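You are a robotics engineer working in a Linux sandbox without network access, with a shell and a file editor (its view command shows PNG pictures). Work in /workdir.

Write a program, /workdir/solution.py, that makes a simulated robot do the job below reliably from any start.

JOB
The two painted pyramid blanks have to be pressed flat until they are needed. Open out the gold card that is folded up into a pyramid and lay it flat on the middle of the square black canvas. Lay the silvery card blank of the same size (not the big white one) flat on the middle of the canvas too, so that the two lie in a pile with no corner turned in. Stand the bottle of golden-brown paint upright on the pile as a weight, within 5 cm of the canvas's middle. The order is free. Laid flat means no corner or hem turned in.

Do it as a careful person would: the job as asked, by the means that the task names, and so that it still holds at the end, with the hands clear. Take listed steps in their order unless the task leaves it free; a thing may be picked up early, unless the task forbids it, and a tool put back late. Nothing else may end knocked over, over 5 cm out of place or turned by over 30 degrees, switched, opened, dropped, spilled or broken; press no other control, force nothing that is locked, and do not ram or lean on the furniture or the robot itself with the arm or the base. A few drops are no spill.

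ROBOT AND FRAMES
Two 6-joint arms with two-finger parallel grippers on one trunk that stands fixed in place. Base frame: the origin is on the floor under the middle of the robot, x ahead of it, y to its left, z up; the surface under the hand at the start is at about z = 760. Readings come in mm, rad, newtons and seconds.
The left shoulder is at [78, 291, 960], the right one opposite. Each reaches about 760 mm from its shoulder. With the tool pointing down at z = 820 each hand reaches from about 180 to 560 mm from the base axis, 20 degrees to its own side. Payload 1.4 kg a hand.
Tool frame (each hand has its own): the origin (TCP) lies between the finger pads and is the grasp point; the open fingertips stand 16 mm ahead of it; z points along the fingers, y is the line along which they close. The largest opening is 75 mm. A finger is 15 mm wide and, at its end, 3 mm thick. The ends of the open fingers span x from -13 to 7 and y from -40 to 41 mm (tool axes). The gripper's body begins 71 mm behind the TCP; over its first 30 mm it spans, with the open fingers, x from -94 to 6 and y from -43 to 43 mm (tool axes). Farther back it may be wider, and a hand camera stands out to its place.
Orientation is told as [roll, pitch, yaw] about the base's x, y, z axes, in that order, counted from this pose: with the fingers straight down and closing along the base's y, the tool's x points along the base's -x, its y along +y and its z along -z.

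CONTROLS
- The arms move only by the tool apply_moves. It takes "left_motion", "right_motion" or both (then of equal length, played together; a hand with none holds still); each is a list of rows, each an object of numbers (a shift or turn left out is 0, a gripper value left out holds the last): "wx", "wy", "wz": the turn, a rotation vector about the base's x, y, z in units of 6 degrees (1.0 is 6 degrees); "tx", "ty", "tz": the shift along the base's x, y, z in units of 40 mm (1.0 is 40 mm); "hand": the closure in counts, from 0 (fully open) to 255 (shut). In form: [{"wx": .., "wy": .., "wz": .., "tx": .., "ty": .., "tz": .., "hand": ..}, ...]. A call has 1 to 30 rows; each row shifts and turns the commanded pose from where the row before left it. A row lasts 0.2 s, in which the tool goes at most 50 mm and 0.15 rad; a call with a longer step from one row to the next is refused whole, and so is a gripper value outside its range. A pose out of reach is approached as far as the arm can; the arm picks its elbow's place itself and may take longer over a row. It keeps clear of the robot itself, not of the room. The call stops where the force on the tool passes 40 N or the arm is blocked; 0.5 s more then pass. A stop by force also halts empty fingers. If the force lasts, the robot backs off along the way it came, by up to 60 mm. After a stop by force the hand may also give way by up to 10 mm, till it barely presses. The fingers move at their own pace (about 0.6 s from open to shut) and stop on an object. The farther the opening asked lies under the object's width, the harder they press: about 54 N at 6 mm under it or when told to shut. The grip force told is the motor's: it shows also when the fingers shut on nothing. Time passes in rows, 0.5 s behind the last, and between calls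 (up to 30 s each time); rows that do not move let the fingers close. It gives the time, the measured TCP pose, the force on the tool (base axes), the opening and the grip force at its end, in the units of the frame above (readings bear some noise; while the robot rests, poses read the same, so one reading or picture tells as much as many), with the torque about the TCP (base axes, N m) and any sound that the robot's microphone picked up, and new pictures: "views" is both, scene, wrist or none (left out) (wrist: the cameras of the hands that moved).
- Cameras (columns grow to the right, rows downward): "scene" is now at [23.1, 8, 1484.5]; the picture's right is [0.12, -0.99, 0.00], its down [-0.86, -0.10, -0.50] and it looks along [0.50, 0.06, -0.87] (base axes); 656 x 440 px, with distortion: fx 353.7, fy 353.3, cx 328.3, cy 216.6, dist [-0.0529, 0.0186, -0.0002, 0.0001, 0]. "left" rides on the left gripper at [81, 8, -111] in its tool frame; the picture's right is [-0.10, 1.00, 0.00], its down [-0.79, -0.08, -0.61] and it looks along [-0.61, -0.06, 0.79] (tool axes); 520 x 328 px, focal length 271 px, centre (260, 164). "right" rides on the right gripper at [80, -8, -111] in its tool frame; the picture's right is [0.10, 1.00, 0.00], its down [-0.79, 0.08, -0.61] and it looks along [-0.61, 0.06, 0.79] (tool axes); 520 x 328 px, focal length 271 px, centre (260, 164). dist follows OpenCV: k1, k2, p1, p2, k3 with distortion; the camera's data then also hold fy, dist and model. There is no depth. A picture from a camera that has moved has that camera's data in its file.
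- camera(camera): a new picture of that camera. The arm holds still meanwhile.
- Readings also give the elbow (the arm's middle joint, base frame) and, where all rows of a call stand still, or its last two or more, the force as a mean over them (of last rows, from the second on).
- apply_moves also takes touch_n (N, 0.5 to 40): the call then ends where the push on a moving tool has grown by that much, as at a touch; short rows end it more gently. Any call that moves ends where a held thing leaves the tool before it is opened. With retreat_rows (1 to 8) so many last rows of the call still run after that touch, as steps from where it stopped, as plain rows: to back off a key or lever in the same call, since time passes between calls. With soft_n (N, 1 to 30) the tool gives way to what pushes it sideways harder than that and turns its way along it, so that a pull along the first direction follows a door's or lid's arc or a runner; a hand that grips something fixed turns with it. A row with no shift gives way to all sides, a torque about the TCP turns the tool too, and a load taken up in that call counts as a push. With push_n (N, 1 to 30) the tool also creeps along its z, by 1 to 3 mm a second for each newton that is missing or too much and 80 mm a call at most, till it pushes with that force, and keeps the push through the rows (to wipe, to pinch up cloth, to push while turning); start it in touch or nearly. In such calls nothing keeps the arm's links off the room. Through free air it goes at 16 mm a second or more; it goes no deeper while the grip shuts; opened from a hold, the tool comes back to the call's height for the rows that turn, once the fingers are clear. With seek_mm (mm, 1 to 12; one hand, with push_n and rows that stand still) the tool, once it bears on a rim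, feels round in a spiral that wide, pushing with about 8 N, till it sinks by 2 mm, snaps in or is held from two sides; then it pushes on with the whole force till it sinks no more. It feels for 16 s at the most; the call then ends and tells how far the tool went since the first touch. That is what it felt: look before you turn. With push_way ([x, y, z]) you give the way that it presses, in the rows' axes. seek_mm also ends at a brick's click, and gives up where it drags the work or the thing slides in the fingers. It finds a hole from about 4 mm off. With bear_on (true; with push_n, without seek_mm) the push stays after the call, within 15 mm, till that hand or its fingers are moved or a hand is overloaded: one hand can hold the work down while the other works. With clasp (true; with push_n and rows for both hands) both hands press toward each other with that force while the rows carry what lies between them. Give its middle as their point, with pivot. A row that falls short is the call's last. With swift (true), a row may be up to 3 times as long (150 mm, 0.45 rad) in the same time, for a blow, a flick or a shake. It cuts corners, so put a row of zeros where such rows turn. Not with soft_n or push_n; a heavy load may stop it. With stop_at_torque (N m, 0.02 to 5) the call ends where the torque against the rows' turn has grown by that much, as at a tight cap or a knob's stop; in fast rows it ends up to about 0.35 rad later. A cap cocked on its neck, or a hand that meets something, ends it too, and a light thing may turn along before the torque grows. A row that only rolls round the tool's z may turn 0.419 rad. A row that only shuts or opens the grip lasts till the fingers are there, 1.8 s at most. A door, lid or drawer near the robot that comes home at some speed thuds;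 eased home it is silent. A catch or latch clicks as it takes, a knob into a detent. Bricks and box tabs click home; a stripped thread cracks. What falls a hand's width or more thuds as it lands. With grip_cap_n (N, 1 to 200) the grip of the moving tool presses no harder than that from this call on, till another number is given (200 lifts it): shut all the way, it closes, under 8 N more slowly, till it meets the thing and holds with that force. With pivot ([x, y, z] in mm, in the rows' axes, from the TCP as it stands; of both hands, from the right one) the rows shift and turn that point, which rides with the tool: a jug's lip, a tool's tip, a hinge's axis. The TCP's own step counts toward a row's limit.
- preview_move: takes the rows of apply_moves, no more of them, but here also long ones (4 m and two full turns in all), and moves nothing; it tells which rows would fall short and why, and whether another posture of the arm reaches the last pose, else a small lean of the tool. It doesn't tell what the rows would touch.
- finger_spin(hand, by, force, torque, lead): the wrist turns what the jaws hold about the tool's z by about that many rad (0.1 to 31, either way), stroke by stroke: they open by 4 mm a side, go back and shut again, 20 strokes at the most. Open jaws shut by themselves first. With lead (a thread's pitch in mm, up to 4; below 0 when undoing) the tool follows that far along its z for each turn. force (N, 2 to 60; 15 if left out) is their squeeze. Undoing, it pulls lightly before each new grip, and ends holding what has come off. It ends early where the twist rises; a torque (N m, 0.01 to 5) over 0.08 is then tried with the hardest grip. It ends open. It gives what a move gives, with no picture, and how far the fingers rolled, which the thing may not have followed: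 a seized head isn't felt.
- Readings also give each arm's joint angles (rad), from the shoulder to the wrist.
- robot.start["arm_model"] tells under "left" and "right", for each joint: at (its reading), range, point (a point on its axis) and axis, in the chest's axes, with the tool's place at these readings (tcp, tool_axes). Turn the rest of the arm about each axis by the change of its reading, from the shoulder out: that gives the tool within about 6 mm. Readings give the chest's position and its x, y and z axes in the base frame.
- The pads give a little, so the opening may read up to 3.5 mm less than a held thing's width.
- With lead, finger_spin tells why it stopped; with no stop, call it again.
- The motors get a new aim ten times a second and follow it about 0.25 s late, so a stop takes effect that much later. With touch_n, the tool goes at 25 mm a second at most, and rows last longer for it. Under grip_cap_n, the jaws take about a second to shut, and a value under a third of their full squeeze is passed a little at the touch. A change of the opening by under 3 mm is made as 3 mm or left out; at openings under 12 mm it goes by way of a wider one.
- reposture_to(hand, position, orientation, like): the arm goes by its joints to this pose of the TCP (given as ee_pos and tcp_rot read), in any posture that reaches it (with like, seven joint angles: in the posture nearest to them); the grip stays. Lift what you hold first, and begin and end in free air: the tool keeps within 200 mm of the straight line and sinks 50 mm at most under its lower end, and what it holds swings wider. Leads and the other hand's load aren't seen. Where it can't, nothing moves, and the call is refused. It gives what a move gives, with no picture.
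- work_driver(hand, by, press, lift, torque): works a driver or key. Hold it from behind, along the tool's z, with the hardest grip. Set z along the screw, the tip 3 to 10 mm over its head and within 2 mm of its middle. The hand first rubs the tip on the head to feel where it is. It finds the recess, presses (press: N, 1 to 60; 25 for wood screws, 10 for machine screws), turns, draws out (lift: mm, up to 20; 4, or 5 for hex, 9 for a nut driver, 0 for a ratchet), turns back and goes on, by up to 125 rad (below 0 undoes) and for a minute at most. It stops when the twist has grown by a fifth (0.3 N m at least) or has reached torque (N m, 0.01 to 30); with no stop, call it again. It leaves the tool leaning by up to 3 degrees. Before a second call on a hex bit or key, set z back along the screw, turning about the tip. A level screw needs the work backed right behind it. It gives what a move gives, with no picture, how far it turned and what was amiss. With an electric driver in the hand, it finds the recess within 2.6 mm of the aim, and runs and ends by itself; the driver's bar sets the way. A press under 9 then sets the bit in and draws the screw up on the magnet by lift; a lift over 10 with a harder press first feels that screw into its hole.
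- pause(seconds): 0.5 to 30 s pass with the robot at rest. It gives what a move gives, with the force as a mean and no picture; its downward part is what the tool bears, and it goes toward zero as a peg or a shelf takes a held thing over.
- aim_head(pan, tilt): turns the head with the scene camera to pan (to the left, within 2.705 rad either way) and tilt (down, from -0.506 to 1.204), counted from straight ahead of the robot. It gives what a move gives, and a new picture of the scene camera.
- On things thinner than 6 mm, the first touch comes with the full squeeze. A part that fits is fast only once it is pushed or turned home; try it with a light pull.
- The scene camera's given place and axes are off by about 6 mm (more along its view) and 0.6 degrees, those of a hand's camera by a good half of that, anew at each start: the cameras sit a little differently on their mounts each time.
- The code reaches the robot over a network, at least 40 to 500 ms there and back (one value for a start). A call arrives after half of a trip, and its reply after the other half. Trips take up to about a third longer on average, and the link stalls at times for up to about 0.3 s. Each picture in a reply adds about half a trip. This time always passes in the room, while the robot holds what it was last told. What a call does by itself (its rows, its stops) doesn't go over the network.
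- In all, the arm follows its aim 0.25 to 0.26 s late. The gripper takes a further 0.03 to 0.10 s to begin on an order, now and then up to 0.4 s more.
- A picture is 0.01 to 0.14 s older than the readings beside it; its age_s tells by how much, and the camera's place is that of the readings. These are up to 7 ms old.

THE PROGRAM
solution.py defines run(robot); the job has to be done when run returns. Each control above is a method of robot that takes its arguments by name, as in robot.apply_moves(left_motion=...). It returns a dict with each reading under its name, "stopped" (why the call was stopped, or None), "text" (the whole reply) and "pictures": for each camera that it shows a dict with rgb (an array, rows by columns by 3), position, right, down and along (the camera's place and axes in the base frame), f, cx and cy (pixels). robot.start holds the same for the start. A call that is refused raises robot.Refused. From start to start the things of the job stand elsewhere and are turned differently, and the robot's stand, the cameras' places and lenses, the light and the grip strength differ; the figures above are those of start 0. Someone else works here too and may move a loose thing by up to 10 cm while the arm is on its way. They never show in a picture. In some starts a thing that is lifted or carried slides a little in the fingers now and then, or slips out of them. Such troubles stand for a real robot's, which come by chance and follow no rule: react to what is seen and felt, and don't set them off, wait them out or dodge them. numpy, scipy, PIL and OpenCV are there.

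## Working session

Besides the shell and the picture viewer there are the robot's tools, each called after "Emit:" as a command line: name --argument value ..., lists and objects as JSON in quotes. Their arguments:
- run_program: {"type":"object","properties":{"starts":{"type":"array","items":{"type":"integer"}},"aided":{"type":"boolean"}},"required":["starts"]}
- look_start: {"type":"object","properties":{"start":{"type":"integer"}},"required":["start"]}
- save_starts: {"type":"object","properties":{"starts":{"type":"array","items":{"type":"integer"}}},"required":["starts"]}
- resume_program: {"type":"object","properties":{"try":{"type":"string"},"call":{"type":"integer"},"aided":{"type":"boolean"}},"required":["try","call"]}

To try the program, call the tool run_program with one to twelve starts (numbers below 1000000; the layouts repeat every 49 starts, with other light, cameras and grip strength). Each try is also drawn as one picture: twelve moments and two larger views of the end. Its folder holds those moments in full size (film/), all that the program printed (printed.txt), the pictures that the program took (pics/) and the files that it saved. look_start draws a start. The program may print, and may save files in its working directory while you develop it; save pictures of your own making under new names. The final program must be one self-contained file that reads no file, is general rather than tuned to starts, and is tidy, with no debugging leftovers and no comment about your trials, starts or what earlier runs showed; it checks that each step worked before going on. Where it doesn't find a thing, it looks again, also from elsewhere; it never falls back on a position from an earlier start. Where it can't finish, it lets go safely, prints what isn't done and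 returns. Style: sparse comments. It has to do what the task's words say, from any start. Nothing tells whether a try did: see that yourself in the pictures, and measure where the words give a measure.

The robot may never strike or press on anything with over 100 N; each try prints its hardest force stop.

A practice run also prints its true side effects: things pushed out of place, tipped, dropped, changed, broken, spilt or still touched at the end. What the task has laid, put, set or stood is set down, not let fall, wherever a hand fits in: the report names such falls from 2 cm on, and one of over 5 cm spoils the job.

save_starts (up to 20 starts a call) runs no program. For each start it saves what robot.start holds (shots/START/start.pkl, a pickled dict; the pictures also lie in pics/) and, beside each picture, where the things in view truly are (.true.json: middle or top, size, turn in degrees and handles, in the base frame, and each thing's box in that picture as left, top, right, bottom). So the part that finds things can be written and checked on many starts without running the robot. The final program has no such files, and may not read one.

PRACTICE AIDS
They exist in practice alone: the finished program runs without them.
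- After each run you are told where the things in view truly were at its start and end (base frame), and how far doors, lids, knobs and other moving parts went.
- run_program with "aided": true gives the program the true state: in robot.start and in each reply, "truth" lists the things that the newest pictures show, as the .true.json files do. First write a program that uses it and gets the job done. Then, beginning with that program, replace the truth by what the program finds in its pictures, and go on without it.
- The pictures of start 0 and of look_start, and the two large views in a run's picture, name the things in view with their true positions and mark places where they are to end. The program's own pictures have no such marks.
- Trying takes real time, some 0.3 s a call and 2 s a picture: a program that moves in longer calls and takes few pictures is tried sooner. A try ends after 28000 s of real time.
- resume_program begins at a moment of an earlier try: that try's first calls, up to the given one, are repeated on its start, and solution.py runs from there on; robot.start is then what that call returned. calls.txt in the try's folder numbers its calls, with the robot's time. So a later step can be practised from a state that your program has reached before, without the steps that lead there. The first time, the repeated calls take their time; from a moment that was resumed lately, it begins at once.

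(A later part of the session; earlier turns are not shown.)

```bash
cd /workdir && cat src/e_job.py
```

```text
from d_plan import *

TRAVEL_Z = 945.0
SCOOP_OPENING = 30.0
SCOOP_TIP = np.array([5, -SCOOP_OPENING / 2 - 1.5, 16])
SCOOP_ROLLS = (90, 95, 86)
APEX_OPENING, APEX_BITE, APEX_LIFT, APEX_TILT = 54.0, 16.0, 45.0, 68.0
FINGER_TIP, FINGER_SLANT = np.array([-3.0, 0.0, 16.0]), rot([0, -0.28, 0])
LIGHT_GRIPS, FULL_GRIP = (5, 3.5, 6.5), 200
PAD = np.array([-4.0, 0.0, 7.0])
SHUT_FINGERS = np.array([[6, 0, 20], [6, -48, -71], [6, 48, -71]], float)
STILL = np.zeros(3)
PEEK = GOLD = TRACE = lambda *words: None  #dev


class Job:
    def __init__(self, robot):
        self.robot, self.body = robot, Body(robot)
        self.left, self.right = self.body.left, self.body.right
        self.last = self.refuted = None
        self.mount, self.failed_leans = {}, []
        self.felt_table, self.slack = TABLE_Z + 4, 14.0
        self.scoop_rolls, self.light_grips = cycle(SCOOP_ROLLS), cycle(LIGHT_GRIPS)

    # Moving and feeling

    def must(self, done):
        if not done:
            raise Trouble("a move was stopped")

    def other(self, arm):
        return self.right if arm is self.left else self.left

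    def other_hand(self, arm):
        return hand_obstacle(self.other(arm), *self.other(arm).pose())

    def travel(self, goals, **options):
        """Goes up, over and down to the poses."""
        paths = {}
        for arm, (p, R) in goals.items():
            rises = (arm.line(top, step=25) for top in arm.points_over(arm.pose()[0], TRAVEL_Z))
            path = next(filter(None, rises), [arm.q])
            for top in arm.points_over(p, TRAVEL_Z):
                q = arm.solve(top, R)
                descent = q is not None and arm.line(p, q=q)
                if descent:
                    paths[arm] = path + arm.swing(q, path[-1]) + descent
                    break
            else:
                raise Trouble("a place is out of reach")
        self.must(self.body.play(paths, **options))

    def withdraw(self, *arms, back=0):
        """Takes the hands to their rests; where the arms are in each other's way, they go singly or edge apart."""
        for _ in range(5):
            with suppress(Trouble):
                return self.travel({arm: self.rest_pose(arm, back) for arm in arms})
            for arm in arms:
                try:
                    self.travel({arm: self.rest_pose(arm, back)})
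                except Trouble:
                    ways = arm_points(arm)[:, None] - arm_points(self.other(arm))
                    away = min(ways.reshape(-1, 3), key=np.linalg.norm)
                    self.body.play({arm: arm.line(arm.pose()[0] + at_height(capped(away, 35), 12)) or [arm.q]})
        raise Trouble("a hand cannot be withdrawn")

    def rest_pose(self, arm, back):
        side = 1 if arm is self.left else -1
        return np.array([260 - back, side * 470, 1050]), tool(side * 35, 15)

    def height(self, arm):
        return arm.measured(self.body.reply)[0][2]

    def touch_down(self, arm, press, **options):
        """Lowers the hand till it stops sinking, and leaves it told to go deeper by press."""
        lag = np.inf
        for _ in range(24):
            before = self.height(arm)
            if not self.body.shift(arm, -7 * UP, step=7.5) and not self.body.reply["stopped"]:
                raise Trouble("the hand cannot sink")
            level = self.height(arm)
            held = level - arm.pose()[0][2] - lag
            if before - level < 2.5 and held > 6:
                break
            lag = min(lag, level - arm.pose()[0][2])
        else:
            raise Trouble("no surface is felt")
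        self.body.shift(arm, (held - press) * UP, step=5, rest=1, **options)
        for _ in range(3):
            if self.height(arm) > level + 0.8:
                self.body.shift(arm, -2 * UP, rest=1, **options)
        TRACE("touch", arm.side, "tip z", round(level + 16 * arm.pose()[1][2, 2]), "lag", round(lag), "held", round(held), "now", round(self.height(arm) - level, 1))  #dev
        return level

    def creep(self, arm, way, level):
        """Slides a fingertip over the table in short steps, easing off where it sticks and sinking where it floats."""
        def behind():
            return (arm.pose()[0] - arm.measured(self.body.reply)[0]) @ way / np.linalg.norm(way)

        steps, usual = int(np.linalg.norm(way) / 6) + 1, behind()
        log = []  #dev
        for _ in range(steps):
            rise = 2.0 if behind() > usual + 4.5 else -1.5 if self.height(arm) > level + 0.8 else 0.0
            self.must(self.body.shift(arm, way / steps + rise * UP, step=4))
            log.append("%.0f/%.1f/%.0f" % (behind() - usual, self.height(arm) - level, np.linalg.norm(self.body.reply["right_contact_force"])))  #dev
        TRACE("creep", *log)  #dev

    # Looking

    def survey(self):
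        """Clears the hands away and finds the things, if need be with the head turned elsewhere."""
        for back, pan, tilt in ((0, 0.0, 0.95), (60, -0.25, 0.85), (60, 0.25, 1.05)):
            self.withdraw(self.left, self.right, back=back)
            self.robot.aim_head(pan=pan, tilt=tilt)
            scene = self.look()
            if not scene.missing():
                self.last = scene
                return scene
        raise Trouble("not found: " + ", ".join(scene.missing()))

    def picture(self):
        return self.robot.camera(camera="scene")["pictures"]["scene"]

    def look(self):
        return Scene(self.picture(), self.last, self.refuted)

    def hand_view(self, arm):
        reply = self.body.reply
        return View(reply["pictures"][arm.side], arm.measured(reply)[1] @ self.mount.get(arm, STILL))

    def lower_finger(self, arm, behind=0.0):
        """The point of the lower finger's tip that the hand's camera sees."""
        p, R = arm.measured(self.body.reply)
        return p + R @ [5, -self.body.opening(arm) / 2 - 1.5, 16 - behind]

    def learn_mount(self, arm):
        """Finds how the hand's camera sits from where the lower fingertip shows."""
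        view, tip = View(self.body.reply["pictures"][arm.side]), self.lower_finger(arm)
        pixel = find_fingertip(view, tip, self.lower_finger(arm, 40))
        if pixel is not None:
            ray = view.ray(pixel)
            seen = view.origin + ray * np.linalg.norm(tip - view.origin) / np.linalg.norm(ray)
            self.mount[arm] = (tip - seen) @ arm.measured(self.body.reply)[1]
        TRACE("mount", np.round(self.mount.get(arm, 0), 1))  #dev

    # Drawing the silver blank onto the canvas, with the pyramid riding on it

    def approach(self, corner, crease):
        return crease + np.clip(wrap(self.right.bearing(corner) - crease), -18, 18)

    def room_needed(self, scene, corner, crease):
        """The least shift of the silver blank that lets a finger get at its corner past the canvas."""
        rim = to_points(complex(*corner[:2]) + Carry.RIM * unit(crease))

        def cost(shift):
            lane = corner + shift - np.outer(np.arange(0, 61, 10), heading(self.approach(corner + shift, crease)))
            blocked = max(scene.on_canvas(lane).max() + 16, 0)
            reach = flat_distance(corner + shift, self.right.points[0])
            if not shift.any():
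                return 1000 * (blocked + max(reach - 675, 0))
            return (np.linalg.norm(shift) + 20 * blocked + 3 * max(scene.on_canvas(rim + shift).max() + 10, 0)
                    + shortfall(scene.free_space(rim + shift).min(), 15)
                    + 2 * max(reach - 650, 0))

        return min(grid(np.arange(-40, 111, 10.0), np.arange(-100, 101, 10.0), [0]), key=cost)

    def fetch_cards(self, scene):
        body = self.body
        corner, crease = scene.on_silver(-CARD_HALF, -CARD_HALF), wrap(scene.silver[2] + 45)
        room = self.room_needed(scene, corner, crease)
        az = self.approach(corner + room, crease)
        carry = Carry(scene, self.right, corner + room, crease, az)
        TRACE("room", room.round(), "az", round(az), "bottle gap", round(carry.bottle_gap), (carry.turns[::6] + crease).round(), carry.report)  #dev
        if carry.bottle_gap < 25 and self.move_bottle_aside(scene, carry.swept):
            return
        self.pin_silver(scene, room)
        pixel = self.hover_at_corner(corner + room, crease, self.scoop_stance(corner + room, az), not room.any())
        try:
            level = self.scoop_corner(pixel, crease, az)
            self.must(body.shift(self.left, 50 * UP))
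            self.withdraw(self.left)
            self.draw_silver(scene, carry, level + 20)
        finally:
            body.shift(self.right, 2 * UP, hand=counts(16), rest=3)
            body.shift(self.right, -40 * heading(azimuth(self.right.pose()[1][:, 2])) + 4 * UP, step=10)

    def pin_silver(self, scene, room):
        """Pins the blank with the left hand; if room is needed before its corner, both hands draw it back."""
        spots = {self.left: scene.on_silver(-68, 50)}
        if room.any():
            spots[self.right] = scene.on_silver(-66, -66)
        goals = {}
        for arm, spot in spots.items():
            tips = spot + np.array([60 * UP, STILL, room + 12 * heading(scene.silver[2]), room + 60 * UP])
            tools = [tool(arm.bearing(spot), tilt, 90) for tilt in (40, 46, 52, 58)]
            stances = [Stance(spot, R, tips - 16 * R[:, 2], 2 * rank) for rank, R in enumerate(tools)]
            R = choose_stance(scene, arm, stances, bottle_obstacle(scene.bottle)).R
            goals[arm] = spot - 16 * R[:, 2] + 42 * UP, R
        self.travel(goals, hand=SHUT)
        for arm in spots:
            level = self.touch_down(arm, 8)
        if room.any():
            self.felt_table = level + 16 * self.right.pose()[1][2, 2] + TABLE_Z - spots[self.right][2]
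            self.must(self.body.play({arm: arm.line(arm.pose()[0] + room, step=8) for arm in spots}))
            self.body.shift(self.right, 45 * UP)

    def scoop_stance(self, corner, az):
        """The steeper the finger, the lower is its tip's upper edge, which has to pass under the corner."""
        roll, tip = next(self.scoop_rolls), at_height(corner + 32 * heading(az), TABLE_Z)
        stances = [tool(az, tilt, roll) for tilt in (42, 45, 48, 51, CARRY_TILT)]
        return next((R for R in stances if self.right.solve(tip - R @ SCOOP_TIP, R) is not None), stances[-1])

    def hover_at_corner(self, corner, crease, R, from_afar):
        """Holds the open right hand over the blank's corner; gives the corner's pixel in the hand's picture."""
        arm, corner = self.right, corner + (self.felt_table - TABLE_Z) * UP
        hover = corner - R @ SCOOP_TIP - 25 * heading(azimuth(R[:, 2])) + 32 * UP
        options = dict(hand=counts(SCOOP_OPENING), rest=2, views="wrist")
        if from_afar:
            self.travel({arm: (hover, R)}, **options)
        else:
            self.must(self.body.slide(arm, hover, R, **options))
        self.learn_mount(arm)
        pixel = find_corner(self.hand_view(arm), corner, crease)
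        if pixel is None:
            raise Trouble("the silver card's corner is not where it was")
        TRACE("hover corner", (self.hand_view(arm).hit(pixel, corner[2] + 2) - corner).round())  #dev
        return pixel

    def scoop_corner(self, pixel, crease, az):
        """Slides the right hand's lower finger under the corner and shuts; gives the hand's height on the table."""
        body, arm, view = self.body, self.right, self.hand_view(self.right)
        ahead, aside = heading(az), heading(az + 90)
        miss = view.hit(pixel, self.felt_table + 3) - self.lower_finger(arm)
        for attempt in range(4):
            body.shift(arm, at_height(miss - 15 * ahead + 5.5 * aside, -5 if attempt == 0 else 0), step=8)
            level = self.touch_down(arm, 4, views="wrist")
            finger, close = self.lower_finger(arm), self.hand_view(arm)
            self.felt_table, corner = finger[2], view.hit(pixel, finger[2] + 2)
            seen = find_corner(close, corner, crease)
            if seen is not None and flat_distance(close.hit(seen, corner[2]), corner) < 18:
                view, pixel, corner = close, seen, close.hit(seen, corner[2])
            miss = corner - finger
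            TRACE("miss ahead %.1f aside %.1f" % (miss @ ahead, miss @ aside), view is close)  #dev
            if 5 < miss @ ahead < 26 and abs(miss @ aside + 5.5) < 3:
                break
            body.shift(arm, 22 * UP, step=10)
        else:
            raise Trouble("the finger did not come to the silver card's corner")
        self.creep(arm, (miss @ ahead + 9) * ahead, level)
        self.must(body.shift(arm, 5 * ahead + 3 * UP, step=4))
        (p, steep), flat = arm.pose(), tool(az, CARRY_TILT, 90)
        turned = (steep - flat) @ SCOOP_TIP
        self.must(body.slide(arm, p + turned + 9 * ahead + 3 * UP, flat, step=6))
        body.shift(arm, 4 * UP, hand=SHUT, rest=4)
        TRACE("grip", body.opening(arm))  #dev
        if not self.holds_card(arm):
            raise Trouble("the silver card's corner was missed")
        return level + turned[2]

    def holds_card(self, arm):
        return 0.15 < self.body.opening(arm) < 6

    def check_unmoved(self, scene):
        view = View(self.picture())
        for name, before, now in (("canvas", scene.canvas, find_canvas(view, scene.canvas)),
                                  ("bottle", scene.bottle, find_bottle(view, TABLE_Z))):
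            if now is not None and 25 < flat_distance(now, before) < 130:
                raise Trouble(f"the {name} has been moved")

    def draw_silver(self, scene, carry, z):
        body, arm = self.body, self.right
        self.check_unmoved(scene)
        self.must(body.slide(arm, at_height(arm.pose()[0], z), step=8))
        p, R = arm.pose()
        path = [arm.q]
        for grip, turn in zip(carry.grips, carry.turns):
            path += arm.line(p + grip - at_height(carry.grips[0], CARRY_Z), rot_z(turn) @ R, 16, path[-1]) or []
        cut = CUT.pop() if CUT else 1  #dev
        path = path[:int(len(path) * cut)]  #dev
        drawn = body.play({arm: path}, rest=1)
        drawn = drawn and cut == 1  #dev
        turn = wrap(azimuth(arm.pose()[1][:, 2]) - azimuth(R[:, 2]))
        scene.silver[:2] = (arm.pose()[0] + rot_z(turn) @ (at_height(scene.silver, 0) - p))[:2]
        scene.silver[2] += turn
        TRACE("carried", body.opening(arm))  #dev
        if not drawn or not self.holds_card(arm):
            raise Trouble("the silver card was not brought all the way")
        scene = self.look()
        if scene.silver is not None and 8 < np.linalg.norm(scene.miss(scene.silver)) < 60:
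            body.shift(arm, scene.miss(scene.silver), step=8)

    # Pressing and sliding the cards

    def finger_stance(self, scene, arm, spots, merits, way=STILL, *obstacles):
        """A good spot of the cards for the shut fingers, and a stance in which they can slide it the given way."""
        side, stances = 1 if arm is self.right else -1, []
        leans = list(product((30, 40, 20, 50, 58), (20, 40, 0, -20, 65, 90), (90, -90)))
< truncated lines 298-391 >
... shortfall(blank_outline(np.r_[apex[:2], notch, 0])[:, 0].min(), STAND_FRONT + 8)
            askew, apart = wrap(notch - scene.canvas[2], 90), wrap(notch - scene.silver[2])
            dislike = abs(turn) / 15 + abs(askew) / 5 + shortfall(abs(apart), 30) / 3 + aside / 2
            return apex + [aside, 0, 0], scene.gold[2] + 180 + turn, dislike

        taking = best([(scene.on_gold(0, 0), scene.gold[2] + 180, 0)])
        return taking, best(map(laying, range(-130, 131, 10)))

    def grip_apex(self, scene, arm, stance):
        """Feels for the ground in the notch, and from there slips the lower finger under the apex."""
        body, ahead = self.body, heading(scene.gold[2] + 180)
        apex = stance.spot + self.look_closely(scene, arm, stance)
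        tips = apex + np.outer(np.linspace(-25, APEX_BITE + 12, 6), ahead)
        lane = tips - stance.R @ FINGER_TIP
        self.must(body.slide(arm, at_height(lane[0], CANVAS_Z + 110), hand=counts(APEX_OPENING)))
        self.must(body.slide(arm, at_height(lane[0], CANVAS_Z + 60), step=10))
        ground = scene.surface(tips[0])
        lane[:, 2] = self.touch_down(arm, 2) + 4 + max(stance.spot[2] - 40, *map(scene.surface, tips)) - ground
        for point in lane:
            body.settle(arm, point)
        body.grip(arm, counts(APEX_OPENING), rest=1, views="wrist")  #dev
        body.shift(arm, 2 * UP, hand=SHUT, rest=4)
        TRACE("grip", body.opening(arm))  #dev
        if not self.holds_card(arm):
            raise Trouble("the gold card's apex was missed")

    def carry_gold(self, scene):
        """Lifts the gold blank onto the middle by its apex; False if no hand can."""
        body, plans = self.body, []
        for arm, roll in product((self.left, self.right), (90, -90)):
            with suppress(Trouble):
                plans.append((arm, *self.apex_stances(scene, arm, roll)))
                TRACE("plan", arm.side, roll, round(azimuth(plans[-1][2].R[:, 2])), [round(s.dislike) for s in plans[-1][1:]])  #dev
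        if not plans:
            return False
        arm, taking, laying = min(plans, key=lambda plan: plan[1].dislike + plan[2].dislike)
        way = np.linspace(taking.spot, laying.spot, 12)
        near = min(flat_distance(apex, scene.bottle) for apex in way) < CREASE + BOTTLE_RADIUS
        if near and self.move_bottle_aside(scene, np.r_[way, scene.pile().reshape(-1, 3)]):
            return True
        try:
            self.grip_apex(scene, arm, taking)
            goal = laying.places[1]
            self.must(body.slide(arm, at_height(arm.pose()[0], goal[2] + APEX_LIFT), step=12))
            TRACE("lifted", GOLD(self))  #dev
            self.must(body.slide(arm, goal + APEX_LIFT * UP, laying.R, step=20))
            TRACE("over", GOLD(self))  #dev
            if not self.holds_card(arm):
                raise Trouble("the gold card was not brought all the way")
            self.must(body.slide(arm, goal, step=8))
            TRACE("down", GOLD(self))  #dev
            scene.gold[:3] = at_height(laying.spot, azimuth(laying.R @ taking.R.T @ heading(scene.gold[2])))
        finally:
            body.grip(arm, counts(30))
            body.shift(arm, -60 * arm.pose()[1] @ FINGER_SLANT[2], step=10)
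        return True

    # The bottle

    def bottle_stances(self, scene, goal):
        """The right hand's orientations for taking the bottle and for setting it down at the goal."""
        def stance(foot, tilt):
            cap, az = foot + CAP_Z * UP, self.right.bearing(foot)
            places = np.array([cap + 45 * UP, cap + 20 * heading(az)])
            stances = [Stance(foot, tool(az + turn, tilt), places, abs(turn) / 6) for turn in range(-30, 61, 15)]
            return choose_stance(scene, self.right, stances, self.other_hand(self.right)).R

        for tilt in (30, 38, 46, 54, 60, 64, 68, 72, 76):
            try:
                return stance(scene.bottle, tilt), stance(goal, tilt)
            except Trouble:
                continue
        raise Trouble("the bottle is out of reach")

    def take_bottle(self, scene, R):
        """Nears the bottle's cap look by look and grips it."""
        body, arm, cap = self.body, self.right, scene.cap()
        stages = [(15, 90), (8, 0)] if scene.fallen else [(20, 65), (12, 25)] + [(7, 0)] * 5
        self.travel({arm: (cap - R @ PAD - 140 * R[:, 2], R)}, hand=0, rest=2, views="wrist")
        if arm not in self.mount:
            self.learn_mount(arm)
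        for doubt, short in stages:
            shift = cap_shift(self.hand_view(arm), cap, scene.bottle_axes, doubt)
            if shift is None or np.linalg.norm(shift) > 3 * doubt:
                self.refuted = None if scene.fallen else scene.bottle
                raise Trouble("the bottle is not where it was")
            cap = cap + shift
            goal = cap - R @ PAD - short * R[:, 2]
            miss = goal - arm.measured(body.reply)[0]
            TRACE("bottle tilt", round(np.degrees(np.arccos(-R[2, 2]))), "miss", (miss @ R).round(), round(MATCH[-1], 2))  #dev
            if not short and (abs(miss @ R) < (3, 4, 4)).all():
                break
            if np.linalg.norm(miss) > 15:
                self.must(body.shift(arm, miss, step=10 + short / 8))
            if not short:
                body.settle(arm, goal)
            body.grip(arm, 0, rest=1, views="wrist")
        body.grip(arm, SHUT, rest=4)
        TRACE("cap", body.opening(arm))  #dev
        if not self.holds_bottle():
            raise Trouble("the bottle's cap was missed")

    def holds_bottle(self):
        return 28 < self.body.opening(self.right) < 42 and self.body.reply["right_finger_force"] > 1

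    def bottle_route(self, scene, goal):
        """Places for the bottle's foot: close over the table and the pile, round other things and the canvas."""
        def clear(gaps):
            return gaps.min() >= min(BOTTLE_RADIUS + 10, gaps[0] - 5, gaps[-1] - 5)

        shares = np.linspace(0, 1, 25)[:, None]
        straight = scene.bottle + shares * (goal - scene.bottle)
        bow = np.sin(np.pi * shares) * heading(azimuth(goal - scene.bottle) + 90)
        routes = (straight + width * bow for width in (0, 30, -30, 60, -60, 100, -100))
        routes = [feet for feet in routes if clear(scene.free_space(feet))]
        if not routes:
            return np.array([at_height(foot, CLUTTER_TOP + 16) for foot in straight])
        feet = max(routes, key=lambda feet: clear(-scene.on_canvas(feet)))
        feet[:, 2] = np.interp(scene.on_canvas(feet), (-110, -70), (TABLE_Z, CANVAS_Z + 5)) + 18
        return feet

    def carry_bottle(self, places, tools):
        """Carries the bottle through the poses; if the left hand is in the way, that one gives way."""
        arm = self.right
        for _ in range(2):
            ahead, path = np.linalg.norm(places - arm.pose()[0], axis=1).argmin(), [arm.q]
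            for place, R in zip(places[ahead:], tools[ahead:]):
                path += arm.line(place, R, 20, path[-1]) or []
            if self.body.play({arm: path}, grip_cap_n=FULL_GRIP):
                return self.holds_bottle()
            if self.body.reply["stopped"] or not self.holds_bottle():
                break
            self.withdraw(self.left)
            places = places + 25 * UP
        return False

    def release_bottle(self):
        """Sets the bottle down if it is still held, and backs off it."""
        body, arm = self.body, self.right
        for _ in range(4):
            try:
                if self.holds_bottle():
                    self.touch_down(arm, 3)
                    body.grip(arm, counts(48))
                break
            except Trouble:
                self.withdraw(self.left)
                body.shift(arm, -12 * heading(arm.bearing(arm.pose()[0])))
        body.grip(arm, 0, rest=2, grip_cap_n=FULL_GRIP)
        if self.height(arm) < TRAVEL_Z - 20:
            body.shift(arm, -55 * arm.pose()[1][:, 2], step=12)

    def lead_bottle(self, scene, caps, tools, squeeze=FULL_GRIP):
        """Takes the bottle, leads its cap through the places with the hand in the orientations, and sets it down."""
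        body, arm = self.body, self.right
        try:
            self.take_bottle(scene, tools[0])
            places = arm.measured(body.reply)[0] + caps - scene.cap() - (tools - tools[0]) @ PAD
            lifted = body.slide(arm, places[0], step=8, rest=2, grip_cap_n=squeeze) and self.holds_bottle()
            sag = np.clip(arm.pose()[0][2] - self.height(arm), 0, 14)
            carried = lifted and self.carry_bottle(places + sag * UP, tools)
            TRACE("bottle over", body.opening(arm), "sag", round(sag), round(arm.pose()[0][2] - self.height(arm)), "true", PEEK(self))  #dev
            if not carried:
                raise Trouble("the bottle was not brought all the way")
            body.settle(arm, at_height(places[-1], self.height(arm)))
        finally:
            self.release_bottle()

    def move_bottle(self, scene, goal):
        first, final = self.bottle_stances(scene, goal)
        feet = self.bottle_route(scene, goal)
        self.lead_bottle(scene, feet + CAP_Z * UP, between(first, final, len(feet)))

    def stand_bottle_up(self, scene):
        """Lifts the fallen bottle in so light a grip that it swings upright, and stands it clear of the canvas."""
        cap, axis = scene.cap(), scene.bottle_axes[:, 2]
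        top = at_height(cap, TABLE_Z + CAP_Z + 20)
        goal = top + max(scene.on_canvas(cap) + 60, 0) * heading(azimuth(cap - scene.middle))
        stances = []
        for turn, tilt in product(range(0, 360, 15), range(-22, 54, 5)):
            R = tool(azimuth(axis) + turn, tilt)
            R = R @ rot_z(wrap(azimuth(axis @ R), 180))
            places = np.array([cap - 140 * R[:, 2], cap, goal])
            if abs(R[2, 1]) < 0.55:
                stances.append(Stance(cap, R, places, 60 * abs(R[2, 0] + 0.3) + 150 * abs(R[2, 1])))
        R = choose_stance(scene, self.right, stances, self.other_hand(self.right)).R
        level = R @ rot_z(wrap(azimuth(R[2]), 180))
        self.lead_bottle(scene, np.linspace(top, goal, 6), between(R, level, 6), next(self.light_grips))

    def move_bottle_aside(self, scene, busy):
        """Stands the bottle on a free place far from the busy points; False if it has no better place."""
        spots = grid(np.arange(330, 720, 15.0), np.arange(-450, 0, 15.0), [TABLE_Z])
        to_busy = np.linalg.norm(spots[:, None, :2] - busy[:, :2], axis=-1).min(1)
        merit = (2 * np.minimum(to_busy, 140) + 3 * np.minimum(scene.free_space(spots), 75)
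                 + 3 * np.minimum(-scene.on_canvas(spots), 75) - 0.2 * np.linalg.norm(spots - scene.bottle, axis=1)
                 - 3 * np.maximum(np.linalg.norm((spots - self.right.points[0])[:, :2], axis=1) - 620, 0))
        goal = spots[merit.argmax()]
        TRACE("aside to", goal)  #dev
        if flat_distance(goal, scene.bottle) < 25:
            return False
        self.move_bottle(scene, goal)
        return True

    def weigh_down(self, scene):
        """Holds the springy gold blank flat by a face off the bottle's way, and stands the bottle over its apex."""
        goal = at_height((scene.gold[:2] + scene.middle[:2]) / 2, CANVAS_Z + 2)
        feet, R = self.bottle_route(scene, goal)[-7::2], self.bottle_stances(scene, goal)[1]
        ways = np.array([180, 155, 205, 110, 250, 90, 270])
        spots = np.array([scene.on_gold(az, 72 / np.cos(np.radians(wrap(az, 90)))) for az in ways])
        merits = -abs(ways - 180) / 6 - 3 * shortfall(scene.on_canvas(spots), 20)
        stance = self.finger_stance(scene, self.left, spots, merits, STILL,
                                    bottle_obstacle(feet), hand_obstacle(self.right, feet + CAP_Z * UP, R))
        self.finger_on(scene, self.left, stance, 5)
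        self.move_bottle(scene, goal)

    # The whole job

    def undone(self, scene):
        """What is not as the job asks."""
        checks = {f"the {name} card is not on the canvas's middle": np.linalg.norm(scene.miss(blank)) > self.slack + 14
                  for name, blank in (("gold", scene.gold), ("silver", scene.silver))}
        checks["the gold card does not lie flat"] = scene.gold[3] > FLAT_HEIGHT
        checks["the bottle does not stand on the canvas's middle"] = flat_distance(scene.bottle, scene.middle) > 38
        checks["the bottle is not upright"] = scene.fallen
        return [words for words, failed in checks.items() if failed]

    def next_step(self, scene):
        to_gold, to_silver = scene.miss(scene.gold), scene.miss(scene.silver)
        piled = scene.on_canvas(scene.gold) > 50 and flat_distance(scene.gold, scene.silver) < 80
        if scene.fallen:
            return self.stand_bottle_up(scene)
        in_the_way = scene.on_canvas(scene.bottle) > -BOTTLE_RADIUS
        if in_the_way and self.move_bottle_aside(scene, scene.pile().reshape(-1, 3)):
            return
        if np.linalg.norm(to_silver) > 45 and not piled:
            spots, margins = self.bare_silver(scene, to_silver)
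            if margins.max() > 18:
                return self.slide_by(scene, self.right, spots, 2 * margins, to_silver)
            return self.fetch_cards(scene)
        apart, together = to_gold - to_silver, (to_gold + to_silver) / 2
        stayed_behind = flat_distance(scene.gold, scene.silver) > 110
        if scene.gold[3] > OPEN_HEIGHT:
            return self.open_gold(scene, not stayed_behind)
        if stayed_behind and scene.gold[3] > FLAT_HEIGHT and self.carry_gold(scene):
            return
        leg = first_leg(scene, apart)
        pins, margins = self.bare_silver(scene, STILL, leg)
        if np.linalg.norm(apart) > self.slack + 10 and margins.max() > 14:
            TRACE("pin", (pins[margins.argmax()] - scene.middle).round(), round(margins.max()), "apart", apart.round(), np.round(LEGS))  #dev
            self.slack = min(self.slack + 3, 32)
            return self.slide_gold_alone(scene, leg, pins, margins)
        if np.linalg.norm(together) > self.slack:
            self.slack = min(self.slack + 3, 32)
            return self.slide_by(scene, self.left, *self.gold_spots(scene, together, False), together)
        return self.weigh_down(scene)


def run(robot):
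    job, undone, troubles, weighings = Job(robot), ["the things were not found"], 0, 0
    for steps_left in range(20, -1, -1):
        try:
            scene = job.survey()
            undone = job.undone(scene)
            if flat_distance(scene.bottle, scene.middle) < 45:
                weighings += 1
            if not undone or weighings > 2 or not steps_left or troubles > 7:
                break
            job.next_step(scene)
        except (Trouble, robot.Refused) as trouble:
            print("Trouble:", trouble)
            troubles += 1
            if troubles > 9:
                break
    print("Not done: " + "; ".join(undone) if undone else "Done.")
```

```bash
cd /workdir && sed -n 292,395p src/e_job.py
```

```text
    # Pressing and sliding the cards

    def finger_stance(self, scene, arm, spots, merits, way=STILL, *obstacles):
        """A good spot of the cards for the shut fingers, and a stance in which they can slide it the given way."""
        side, stances = 1 if arm is self.right else -1, []
        leans = list(product((30, 40, 20, 50, 58), (20, 40, 0, -20, 65, 90), (90, -90)))
        for index in best_apart(spots, merits):
            spot = spots[index]
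            low = at_height(spot, scene.surface(spot) - 10)
            for rank, (tilt, turn, roll) in enumerate(leans):
                R = tool(arm.bearing(spot) + side * turn, tilt, side * roll)
                places = np.array([spot + 60 * UP, low, low + way]) - 16 * R[:, 2]
                failures = sum(np.vdot(R, failed) > 2.97 for failed in self.failed_leans)
                dislike = merits.max() - merits[index] + rank / 3.6 + 5 * max(tilt - 40, 0) + 25 * failures
                stances.append(Stance(spot, R, places, dislike))
        return choose_stance(scene, arm, stances, bottle_obstacle(scene.bottle), self.other_hand(arm), *obstacles)

    def look_closely(self, scene, arm, stance):
        """Brings the shut hand near a spot of the cards; gives how far that spot shows from where it was."""
        spot, R = stance.spot, stance.R
        over = spot + 30 * UP - 16 * R[:, 2]
        backs = (120, 60, 0) if R[2, 2] < -0.7 else (0, 60)
        lookouts = [at_height(over + 45 * R[:, 0] - back * R[:, 2], CANVAS_Z + 165) for back in backs]
        lookout = next((point for point in lookouts if arm.solve(point, R) is not None), over + 60 * UP)
        self.travel({arm: (lookout, R)}, hand=SHUT, rest=2, views="wrist")
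        faces = np.array([face for face in scene.pile() if flat_distance(face[0], spot) < 180])
        shift = cards_shift(self.hand_view(arm), faces, spot, lookout + SHUT_FINGERS @ R.T)
        TRACE("gold shift", arm.side, "stance", round(azimuth(R[:, 2]) - arm.bearing(spot)), round(np.degrees(np.arccos(-R[2, 2]))), None if shift is None else shift.round(), "spot", (spot - scene.middle)[:2].round(), "cost", np.round(COST), round(MATCH[-1], 2))  #dev
        if shift is None or np.linalg.norm(shift) > 50:
            raise Trouble("the cards are not where they were")
        return at_height(shift, 0)

    def finger_on(self, scene, arm, stance, press=None):
        """Lowers the shut fingers over a spot of the cards, and presses on it if that is asked."""
        body, spot, R = self.body, stance.spot, stance.R
        self.failed_leans.append(R)
        over = spot + 30 * UP - 16 * R[:, 2] + self.look_closely(scene, arm, stance)
        self.must(body.play({arm: arm.line(at_height(over, max(over[2], CANVAS_Z + 125)))}))
        self.must(body.slide(arm, over))
        self.must(body.slide(arm, at_height(over, scene.surface(spot) + 28 - 16 * R[2, 2]), step=7))
        if press:
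            self.touch_down(arm, press)
        else:
            self.must(body.shift(arm, -14 * UP, step=7))
        self.failed_leans.pop()

    def slide_by(self, scene, arm, spots, merits, way):
        self.finger_on(scene, arm, self.finger_stance(scene, arm, spots, merits, way), 7)
        start = arm.measured(self.body.reply)[0]  #dev
        self.must(self.body.shift(arm, way, step=6))
        TRACE("slid", way.round(), (arm.measured(self.body.reply)[0] - start).round())  #dev

    def open_gold(self, scene, fully):
        """A press on its middle face, just behind the apex, spreads the pyramid."""
        stance = self.finger_stance(scene, self.left, scene.on_gold(180, 18)[None], np.zeros(1))
        self.finger_on(scene, self.left, stance, 8 if fully else None)

    def gold_spots(self, scene, way, alone):
        """Spots for sliding the gold blank, alone or with the silver one, and their merits."""
        spots = np.array([scene.on_gold(az, radius) for az in range(60, 301, 15) for radius in range(30, 101, 10)])
        over_silver = on_blank(scene.silver, spots)
        if alone:
            along = np.array([on_blank(scene.silver, spots + share * way) for share in np.linspace(0, 1, 5)])
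            over_silver = np.maximum(-along.max(0), np.minimum(along.min(0), 20))
        margins = [over_silver, on_blank(scene.gold, spots), scene.on_canvas(spots), scene.on_canvas(spots + way)]
        off_best = np.linalg.norm(spots - scene.on_gold(180, 40), axis=1)
        return spots, 3 * np.minimum(np.min(margins, 0), 25) - off_best / 2

    def bare_silver(self, scene, way, gold_way=STILL):
        """Spots of the silver blank, and by how much each stays on the canvas and beside the gold blank."""
        spots = np.array([scene.on_silver(x, y) for x, y in grid(*[np.arange(-96, 97, 8)] * 2)])
        margins = [on_blank(scene.silver, spots), scene.on_canvas(spots), scene.on_canvas(spots + way)]
        margins += [-on_blank(scene.gold, spots - share * gold_way) for share in (0, 0.5, 1)]
        return spots, np.min(margins, 0)

    def slide_gold_alone(self, scene, way, pins, margins):
        """The right hand pins the silver blank while the left one slides the gold one over it."""
        spots, merits = self.gold_spots(scene, way, True)
        coming = self.finger_stance(scene, self.left, spots, merits, way)
        left_hand = hand_obstacle(self.left, coming.places, coming.R)
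        self.finger_on(scene, self.right, self.finger_stance(scene, self.right, pins, 4 * margins, STILL, left_hand), 9)
        self.slide_by(scene, self.left, spots, merits, way)

    # Carrying the opened gold blank by itself, if it has stayed behind

    def apex_stances(self, scene, arm, roll):
        """Stances for gripping the gold blank's apex through its notch, and for laying the blank on the middle."""
        def best(choices):
            stances = []
            for apex, az, dislike in choices:
                R = tool(az, APEX_TILT, roll) @ FINGER_SLANT
                tips = apex + np.array([APEX_LIFT * UP, APEX_BITE * heading(az), -30 * heading(az)])
                stances.append(Stance(apex, R, tips - R @ FINGER_TIP, dislike))
            return choose_stance(scene, arm, stances, bottle_obstacle(scene.bottle), self.other_hand(arm))

        def laying(turn):
            """Best square to the canvas, clear of the robot's stand, and with the silver blank showing in the notch."""
            notch = scene.gold[2] + turn
            apex = scene.middle + 36 * UP + APEX_OFFSET * heading(notch)
            aside = shortfall(blank_outline(np.r_[apex[:2], notch, 0])[:, 0].min(), STAND_FRONT + 8)
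            askew, apart = wrap(notch - scene.canvas[2], 90), wrap(notch - scene.silver[2])
            dislike = abs(turn) / 15 + abs(askew) / 5 + shortfall(abs(apart), 30) / 3 + aside / 2
            return apex + [aside, 0, 0], scene.gold[2] + 180 + turn, dislike
```

```bash
cd /workdir && cat src/d_plan.py src/b_view.py
```

```text
from c_find import *

HAND_BALLS = np.array([[0, 0, 0], [-15, 0, -35], [-44, 0, -86], [-44, 0, -130], [88, 0, -120], [35, 0, -115],
                       [-44, 0, -166]], float)
HAND_RADII = np.array([14, 28, 62, 40, 26, 20, 42, 46], float)
BOTTLE_BALLS = np.array([[0, 0, 30, 36], [0, 0, 78, 26]], float)
CLUTTER_TOP = TABLE_Z + 100
CARRY_TILT = 55.0
CARRY_Z = TABLE_Z + 42
CROSSING_LIFT = 22.0
BITE = 20.0
RIM_STEP = 21.7
Stance = namedtuple("Stance", "spot R places dislike")
COST, LEGS = [], []  #dev


def hand_balls(arm, p, R):
    """Middles of balls that enclose the hand, its camera and the motor that stands out from the wrist."""
    balls = p[..., None, :] + HAND_BALLS @ R.swapaxes(-1, -2)
    wrist = balls[..., -1, :]
    out = np.cross(R[..., 2], np.cross(UP, wrist - arm.points[0]))
    motor = wrist + 75 * out / np.linalg.norm(out, axis=-1, keepdims=True)
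    return np.concatenate([balls, motor[..., None, :]], -2)


def arm_points(arm):
    """Points along the forearm and through the hand."""
    p, R, joints, _ = arm.chain(arm.q)
    return np.r_[np.linspace(joints[2], joints[3], 6), hand_balls(arm, p, R)]


def beside_or_above(aside, balls, top):
    return (np.hypot(np.maximum(aside, 0), np.maximum(balls[..., 2] - top, 0)) - HAND_RADII).min(-1)


def hand_gaps(scene, balls):
    """A hand's distances from the robot's stand, the bottle and the other things."""
    to_bottle = np.linalg.norm(balls[..., :2] - scene.bottle[:2], axis=-1) - BOTTLE_RADIUS
    return (beside_or_above(balls[..., 0] - STAND_FRONT, balls, STAND_TOP),
            beside_or_above(to_bottle, balls, scene.bottle[2] + 100),
            beside_or_above(scene.free_space(balls), balls, CLUTTER_TOP))


def hand_obstacle(arm, p, R):
    """Balls (x, y, z, radius) round a hand at one or several places."""
    balls = hand_balls(arm, p, R).reshape(-1, 3)
    return np.c_[balls, np.resize(HAND_RADII, len(balls))]


def bottle_obstacle(feet):
    return (np.insert(feet.reshape(-1, 1, 3), 3, 0, 2) + BOTTLE_BALLS).reshape(-1, 4)


def best_apart(spots, merits):
    """Indices of a few of the best spots that lie well apart."""
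    chosen = []
    for index in np.argsort(-merits):
        if merits[index] > merits.max() - 40 and all(flat_distance(spots[index], spots[i]) > 22 for i in chosen):
            chosen.append(index)
    return chosen[:6]


def choose_stance(scene, arm, stances, *obstacles):
    """The clearest and best liked of the stances in which the hand reaches all its places."""
    others = np.concatenate(obstacles)

    def cost(stance):
        balls = hand_balls(arm, stance.places, stance.R)
        stand, _, clutter = (gaps.min() for gaps in hand_gaps(scene, balls))
        apart = (np.linalg.norm(balls[:, :, None] - others[:, :3], axis=-1) - others[:, 3]).min((0, 2)) - HAND_RADII
        crowding = shortfall(stand, 35) ** 2 / 5 + shortfall(clutter, 10) / 2 + (shortfall(apart, 40) ** 2).sum() / 20
        return stance.dislike + crowding

    for stance in sorted(stances, key=cost):
        q = arm.solve(stance.places[0], stance.R)
        paths = (arm.line(place, q=q) for place in stance.places)
        if q is not None and all(path and arm.leeway(path[-1]) > 0.18 for path in paths):
            COST[:] = [cost(stance), stance.dislike]  #dev
            return stance._replace(dislike=cost(stance))
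    raise Trouble("a place is out of reach")


def unit(degrees):
    """A direction on the table as a complex number."""
    return np.exp(1j * np.radians(degrees))


def to_points(plane, z=0.0):
    return np.stack(np.broadcast_arrays(plane.real, plane.imag, z), -1)


def to_plane(points):
    return points[..., 0] + 1j * points[..., 1]


def rim_points(corners):
    """Evenly spaced points round an outline whose corners run anticlockwise."""
    edges = zip(corners, np.roll(corners, -1))
    return np.concatenate([np.linspace(a, b, round(abs(b - a) / RIM_STEP), endpoint=False) for a, b in edges])


def snag(rim, depth, lowness):
    """How badly a card's low edges butt against what they enter, by plan, moment and point of its rim.

    An edge rides up onto a thing only if it comes aslant, with its raised end first.
    """
    normal = -1j * (np.roll(rim, -1, -1) - np.roll(rim, 1, -1))[:, 1:]
    leading = (np.diff(rim, axis=1) * np.conj(normal)).real > 0
    leading = leading | np.roll(leading, 1, -1) | np.roll(leading, -1, -1)
    crossings = sum((depth[:, 1:] > doubt) & (depth[:, :-1] <= doubt) for doubt in (0, -12))
    slant = (np.maximum(np.roll(depth, 1, -1), np.roll(depth, -1, -1)) - depth)[:, 1:] / RIM_STEP
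    return 200 * (crossings * leading * lowness * shortfall(slant, 0.5) ** 4).sum((1, 2))


def first_leg(scene, way):
    """The next stretch to slide the gold blank; it makes a detour where its edges would catch on the straight way."""
    rim = rim_points(to_plane(blank_outline(scene.gold)))
    lowness = np.interp(abs(rim - to_plane(scene.gold)), (70, 105), (0, 1))
    goal, bends = to_plane(way), to_plane(way[:2] / 2 + grid(*[np.arange(-120, 121, 15.0)] * 2))
    bends = np.r_[goal, bends[abs(bends) > 30]][:, None]
    shares = np.linspace(0, 1, 13)
    rims = rim + np.c_[bends * shares, bends + (goal - bends) * shares[1:]][..., None]
    depths = on_blank(scene.silver, to_points(rims)), scene.on_canvas(to_points(rims))
    cost = sum(snag(rims, depth, lowness) for depth in depths) + (abs(bends) + abs(goal - bends))[:, 0] / 4
    cost[1:] += 15
    LEGS[:] = cost[0] - abs(goal) / 4, cost.min() - abs(goal) / 4  #dev
    return capped(to_points(bends[cost.argmin(), 0]), 90)


class Carry:
    """A way to draw the silver blank onto the canvas by a corner, with no low edge running against its side."""

    SHARES = np.linspace(0, 1, 31)
    BLEND = np.maximum(1 - abs(5 * SHARES - np.arange(6)[:, None]), 0)
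    # The blank's rim from the held corner, with its crease along the real axis.
    RIM = rim_points(np.array([0, 2, 1 + 1j, 2 + 2j, 2j]) * CARD_HALF * unit(-45))

    def __init__(self, scene, arm, corner, crease, az):
        self.scene, self.arm, self.shoulder = scene, arm, complex(*arm.points[0][:2])
        self.start = complex(*(corner + CREASE * heading(crease))[:2])
        self.crease, self.az = crease, az
        foot = rim_points(to_plane(blank_shape(scene.gold[None], 0.0)[0, :, 1]))
        rider = CREASE + (foot - to_plane(scene.silver)) * unit(-crease)
        self.outline = np.r_[self.RIM, rider[abs(rider - CREASE) < 200][::5]]
        # The blank hangs low away from the hand, and the pyramid's foot where it juts into the blank's notch.
        self.rims = ((self.RIM, np.interp(abs(self.RIM), (55, 105), (0, 1))),
                     (rider, np.interp(abs(rider - 2 * CARD_HALF * unit(-45)), (100, 160), (1, 0))))
        plan = max(map(self.search, range(5)), key=lambda plan: self.merit(plan[None])[0])
        corners, turns = self.course(plan[None])
        self.turns = turns[0]
        self.grips = to_points(corners[0] + BITE * unit(az + self.turns), CARRY_Z)
        self.grips[:, 2] += CROSSING_LIFT * self.lifts(corners[0], self.turns)
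        self.bottle_gap = self.gaps(corners, turns)[1].min()
        balls, cards = self.sweep(corners, turns)
        self.swept = np.r_[balls.reshape(-1, 3), to_points(cards[..., ::4]).reshape(-1, 3)]
        self.merit(plan[None])  #dev

    def search(self, seed):
        """A good plan: the blank's turn at five stages, and its middle's offsets from the straight way at four."""
        random = np.random.default_rng(seed)
        final = random.uniform(30, 135, (1000, 1)) - self.crease
        turns = final * np.linspace(0.2, 1, 5) ** random.uniform(0.5, 4, (1000, 1))
        turns[:, :4] += random.normal(size=(1000, 1)) * [15, 20, 20, 10]
        offsets = (random.normal(size=(1000, 2, 1)) * [35, 50, 50, 35]).reshape(1000, 8)
        plans = np.c_[turns, offsets]
        for _ in range(30):
            kept = plans[np.argsort(-self.merit(plans))[:30]]
            mixes = random.normal(size=(220, 30)) / np.sqrt(30)
            plans = np.r_[kept, kept[random.integers(8, size=220)] + mixes @ (kept - kept.mean(0))
                          + random.normal(size=(220, 13))]
        return kept[0]

    def course(self, plans):
        """The held corner's places and the blank's turns along each plan."""
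        turns = plans[:, :5] @ self.BLEND[1:]
        goals = complex(*self.scene.canvas[:2]) + APEX_OFFSET * unit(self.crease - 45 + turns[:, -1:])
        offsets = (plans[:, 5:9] + 1j * plans[:, 9:]) @ self.BLEND[1:5]
        return self.start + self.SHARES * (goals - self.start) + offsets - CREASE * unit(self.crease + turns), turns

    def lifts(self, corners, turns):
        """From 0 to 1: the corner is held high only while the edges beside it cross the canvas's rim.

        Held high for longer, it tilts the pyramid, whose back foot then drags on that rim.
        """
        edges = self.RIM[(abs(self.RIM) > 30) & (abs(np.angle(self.RIM)) > 0.78)]
        depth = self.scene.on_canvas(to_points(corners[:, None] + unit(self.crease + turns)[:, None] * edges))
        depth = np.maximum.accumulate(depth)
        near = (abs(edges) < 115) & (depth[-1] > 0)
        crossed = min(self.SHARES[(depth[:, near] > 0).all(1).argmax()], 0.8)
        rising = np.interp(depth.max(1), (-42, -20), (0, 1))
        return np.minimum(rising, np.interp(self.SHARES - crossed, (0.02, 0.12), (1, 0)))

    def sweep(self, corners, turns):
        """Where the hand passes, with its coming and going, and where the cards' rims do."""
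        picks = np.r_[0, 0:31:3, 30]
        along = np.r_[-25, np.full(11, BITE), BITE - 45]
        az = self.az + turns[:, picks]
        p = to_points(corners[:, picks] + along * unit(az), CARRY_Z - 10)
        R = rot_z(az.ravel()).reshape(*az.shape, 3, 3) @ tool(0, CARRY_TILT, 90)
        ways = unit(self.crease + turns[:, ::2, None])
        return hand_balls(self.arm, p, R), corners[:, ::2, None] + ways * self.outline

    def gaps(self, corners, turns):
        """Distances from the stand, from the bottle, of the hand from other things and of the cards from them."""
        balls, cards = self.sweep(corners, turns)
        stand, bottle, clutter = (gaps.min(1) for gaps in hand_gaps(self.scene, balls))
        brushed = abs(cards - complex(*self.scene.bottle[:2])).min((1, 2)) - BOTTLE_RADIUS
        return stand, np.minimum(bottle, brushed), clutter, self.scene.free_space(to_points(cards)).min(2)

    def merit(self, plans):
        corners, turns = self.course(plans)
        ways = unit(self.crease + turns)[..., None]
        rims = [(corners[..., None] + ways * rim, lowness) for rim, lowness in self.rims]
        snags = [snag(rim, self.scene.on_canvas(to_points(rim)), lowness) for rim, lowness in rims]
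        # The wrist's joints limit how far the fingers can point aside of the arm.
        reach = abs(corners - self.shoulder)
        aside = wrap(self.az + turns - np.degrees(np.angle(corners - self.shoulder)))
        strain = (shortfall(aside, np.interp(reach, (220, 300, 350), (32, 10, -20)))
                  + shortfall(np.interp(reach, (220, 300, 450, 620, 710), (125, 95, 70, 36, 5)), aside)).max(1)
        way = abs(np.diff(rims[0][0][..., ::8], axis=1)).mean(2).sum(1) / 20 + abs(np.diff(turns)).sum(1) / 15
        askew = abs(wrap(self.crease + turns[:, -1] - 35 - self.scene.canvas[2], 90)) / 10
        stand, bottle, clutter, beside = self.gaps(corners, turns)
        crowding = (2 * shortfall(stand, 15) + np.minimum(shortfall(bottle, 35) / 2, 8) + shortfall(clutter, 10) / 10
                    + (shortfall(beside, 30) ** 2).mean(1) / 3)
        self.report = dict(snag=(round(float(snags[0][0]), 1), round(float(snags[1][0]), 1)), strain=round(strain[0]), stand=round(stand[0]), clutter=round(clutter[0]), beside=round(beside[0].min()))  #dev
        return -(sum(snags) + 3 * strain + way + askew + crowding)
from a_motion import *


class View:
    """A picture with its camera."""

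    def __init__(self, picture, shift=(0, 0, 0)):
        self.rgb = picture["rgb"].astype(np.float32)
        self.origin = np.array(picture["position"], float) + shift
        self.axes = np.array([picture["right"], picture["down"], picture["along"]], float)
        self.focal = np.array([picture["f"], picture.get("fy", picture["f"])])
        self.centre = np.array([picture["cx"], picture["cy"]]) - 0.5
        self.k1, self.k2 = picture.get("dist", (0, 0))[:2]
        self.black = max(1.1 * np.percentile(self.rgb[..., 0], 10), 60)

    def bulge(self, xy):
        r2 = np.minimum((xy ** 2).sum(-1, keepdims=True), 2)
        return 1 + r2 * (self.k1 + r2 * self.k2)

    def project(self, points):
        local = (points - self.origin) @ self.axes.T
        xy = local[..., :2] / np.maximum(local[..., 2:], 1)
        return xy * self.bulge(xy) * self.focal + self.centre

    def ray(self, pixels):
        seen = xy = (np.asarray(pixels, float) - self.centre) / self.focal
        for _ in range(5):
            xy = seen / self.bulge(xy)
        return xy @ self.axes[:2] + self.axes[2]

    def hit(self, pixels, z):
        ray = self.ray(pixels)
        return self.origin + ray * (z - self.origin[2]) / ray[..., 2:]

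    def mask(self, *shapes, margin=1):
        """1 where the convex faces of the shapes show, else 0."""
        mask = np.zeros(self.rgb.shape[:2], np.float32)
        for faces in shapes:
            for face in np.int32(self.project(faces).round()).reshape(-1, faces.shape[-2], 2):
                cv2.fillConvexPoly(mask, face, 1)
        return cv2.dilate(mask, np.ones((2 * margin + 1,) * 2))

    def channel(self, weights, blur=0.7):
        return cv2.GaussianBlur(self.rgb @ np.float32(weights), (0, 0), blur)


RED, GREEN, BLUE = np.eye(3)


def sample(image, pixels):
    flat = np.float32(pixels).reshape(-1, 2)
    padded = np.resize(flat, (-(-len(flat) // 1024), 1024, 2))
    values = cv2.remap(image, padded, None, cv2.INTER_LINEAR, borderMode=cv2.BORDER_REPLICATE)
    return values.reshape(-1, *image.shape[2:])[:len(flat)].reshape(pixels.shape[:-1] + image.shape[2:])


def grid(*axes):
    return np.stack(np.meshgrid(*axes, indexing="ij"), -1).reshape(-1, len(axes))


def find_corner(view, corner, diagonal):
    """Pixel of a light card's square corner near where it is expected, or None."""
    light = view.channel(GREEN)
    pixel = view.project(corner)
    edges = [view.project(corner + 50 * heading(diagonal + turn)) - pixel for turn in (45, -45)]
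    angles = [np.arctan2(e[1], e[0]) for e in edges]
    inward = np.sign(np.sin(angles[1] - angles[0]))
    steps = np.linspace(4, 44, 11)[:, None]
    for reach, pitch, gap, fan in ((75, 2.5, 2.5, 13), (3, 0.5, 1.2, 41)):
        spots = pixel + grid(*[np.arange(-reach, reach + pitch, pitch)] * 2)
        scores = []
        for angle, side in zip(angles, (inward, -inward)):
            turned = angle + np.linspace(-0.3, 0.3, fan)
            along = np.stack([np.cos(turned), np.sin(turned)], -1)[:, None]
            across = side * gap * along[..., ::-1] * [-1, 1]
            points = spots[:, None, None] + steps * along
            step = sample(light, points + across) - sample(light, points - across)
            scores.append(np.tanh(step / 70).mean(-1).max(-1))
        best = np.argmax(scores[0] + scores[1])
        pixel = spots[best]
    return pixel if min(scores[0][best], scores[1][best]) > 0.2 else None


def find_fingertip(view, tip, knuckle):
    """Pixel of the dark fingertip near where it is expected, or None."""
    red = view.channel(RED)
    (u, v), root = np.round(view.project(tip)).astype(int), np.round(view.project(knuckle)).astype(int)
    left, top = u - 40, v - 22
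    window = red[top:root[1] + 10, left:u + 30]
    dark, ground = np.percentile(window[-20:], 15), np.percentile(window[:10], 20)
    if ground < dark + 50:
        return None
    _, labels = cv2.connectedComponents(np.uint8(window < 0.6 * dark + 0.4 * ground))
    finger = np.bincount(labels[-20:].ravel(), minlength=2)[1:].argmax() + 1
    rows, columns = np.nonzero(labels == finger)
    if len(rows) < 100:
        return None
    pixel = np.array([left + columns[rows <= rows.min() + 3].mean(), top + rows.min()])
    return pixel if np.linalg.norm(pixel - (u, v)) < 20 else None
```

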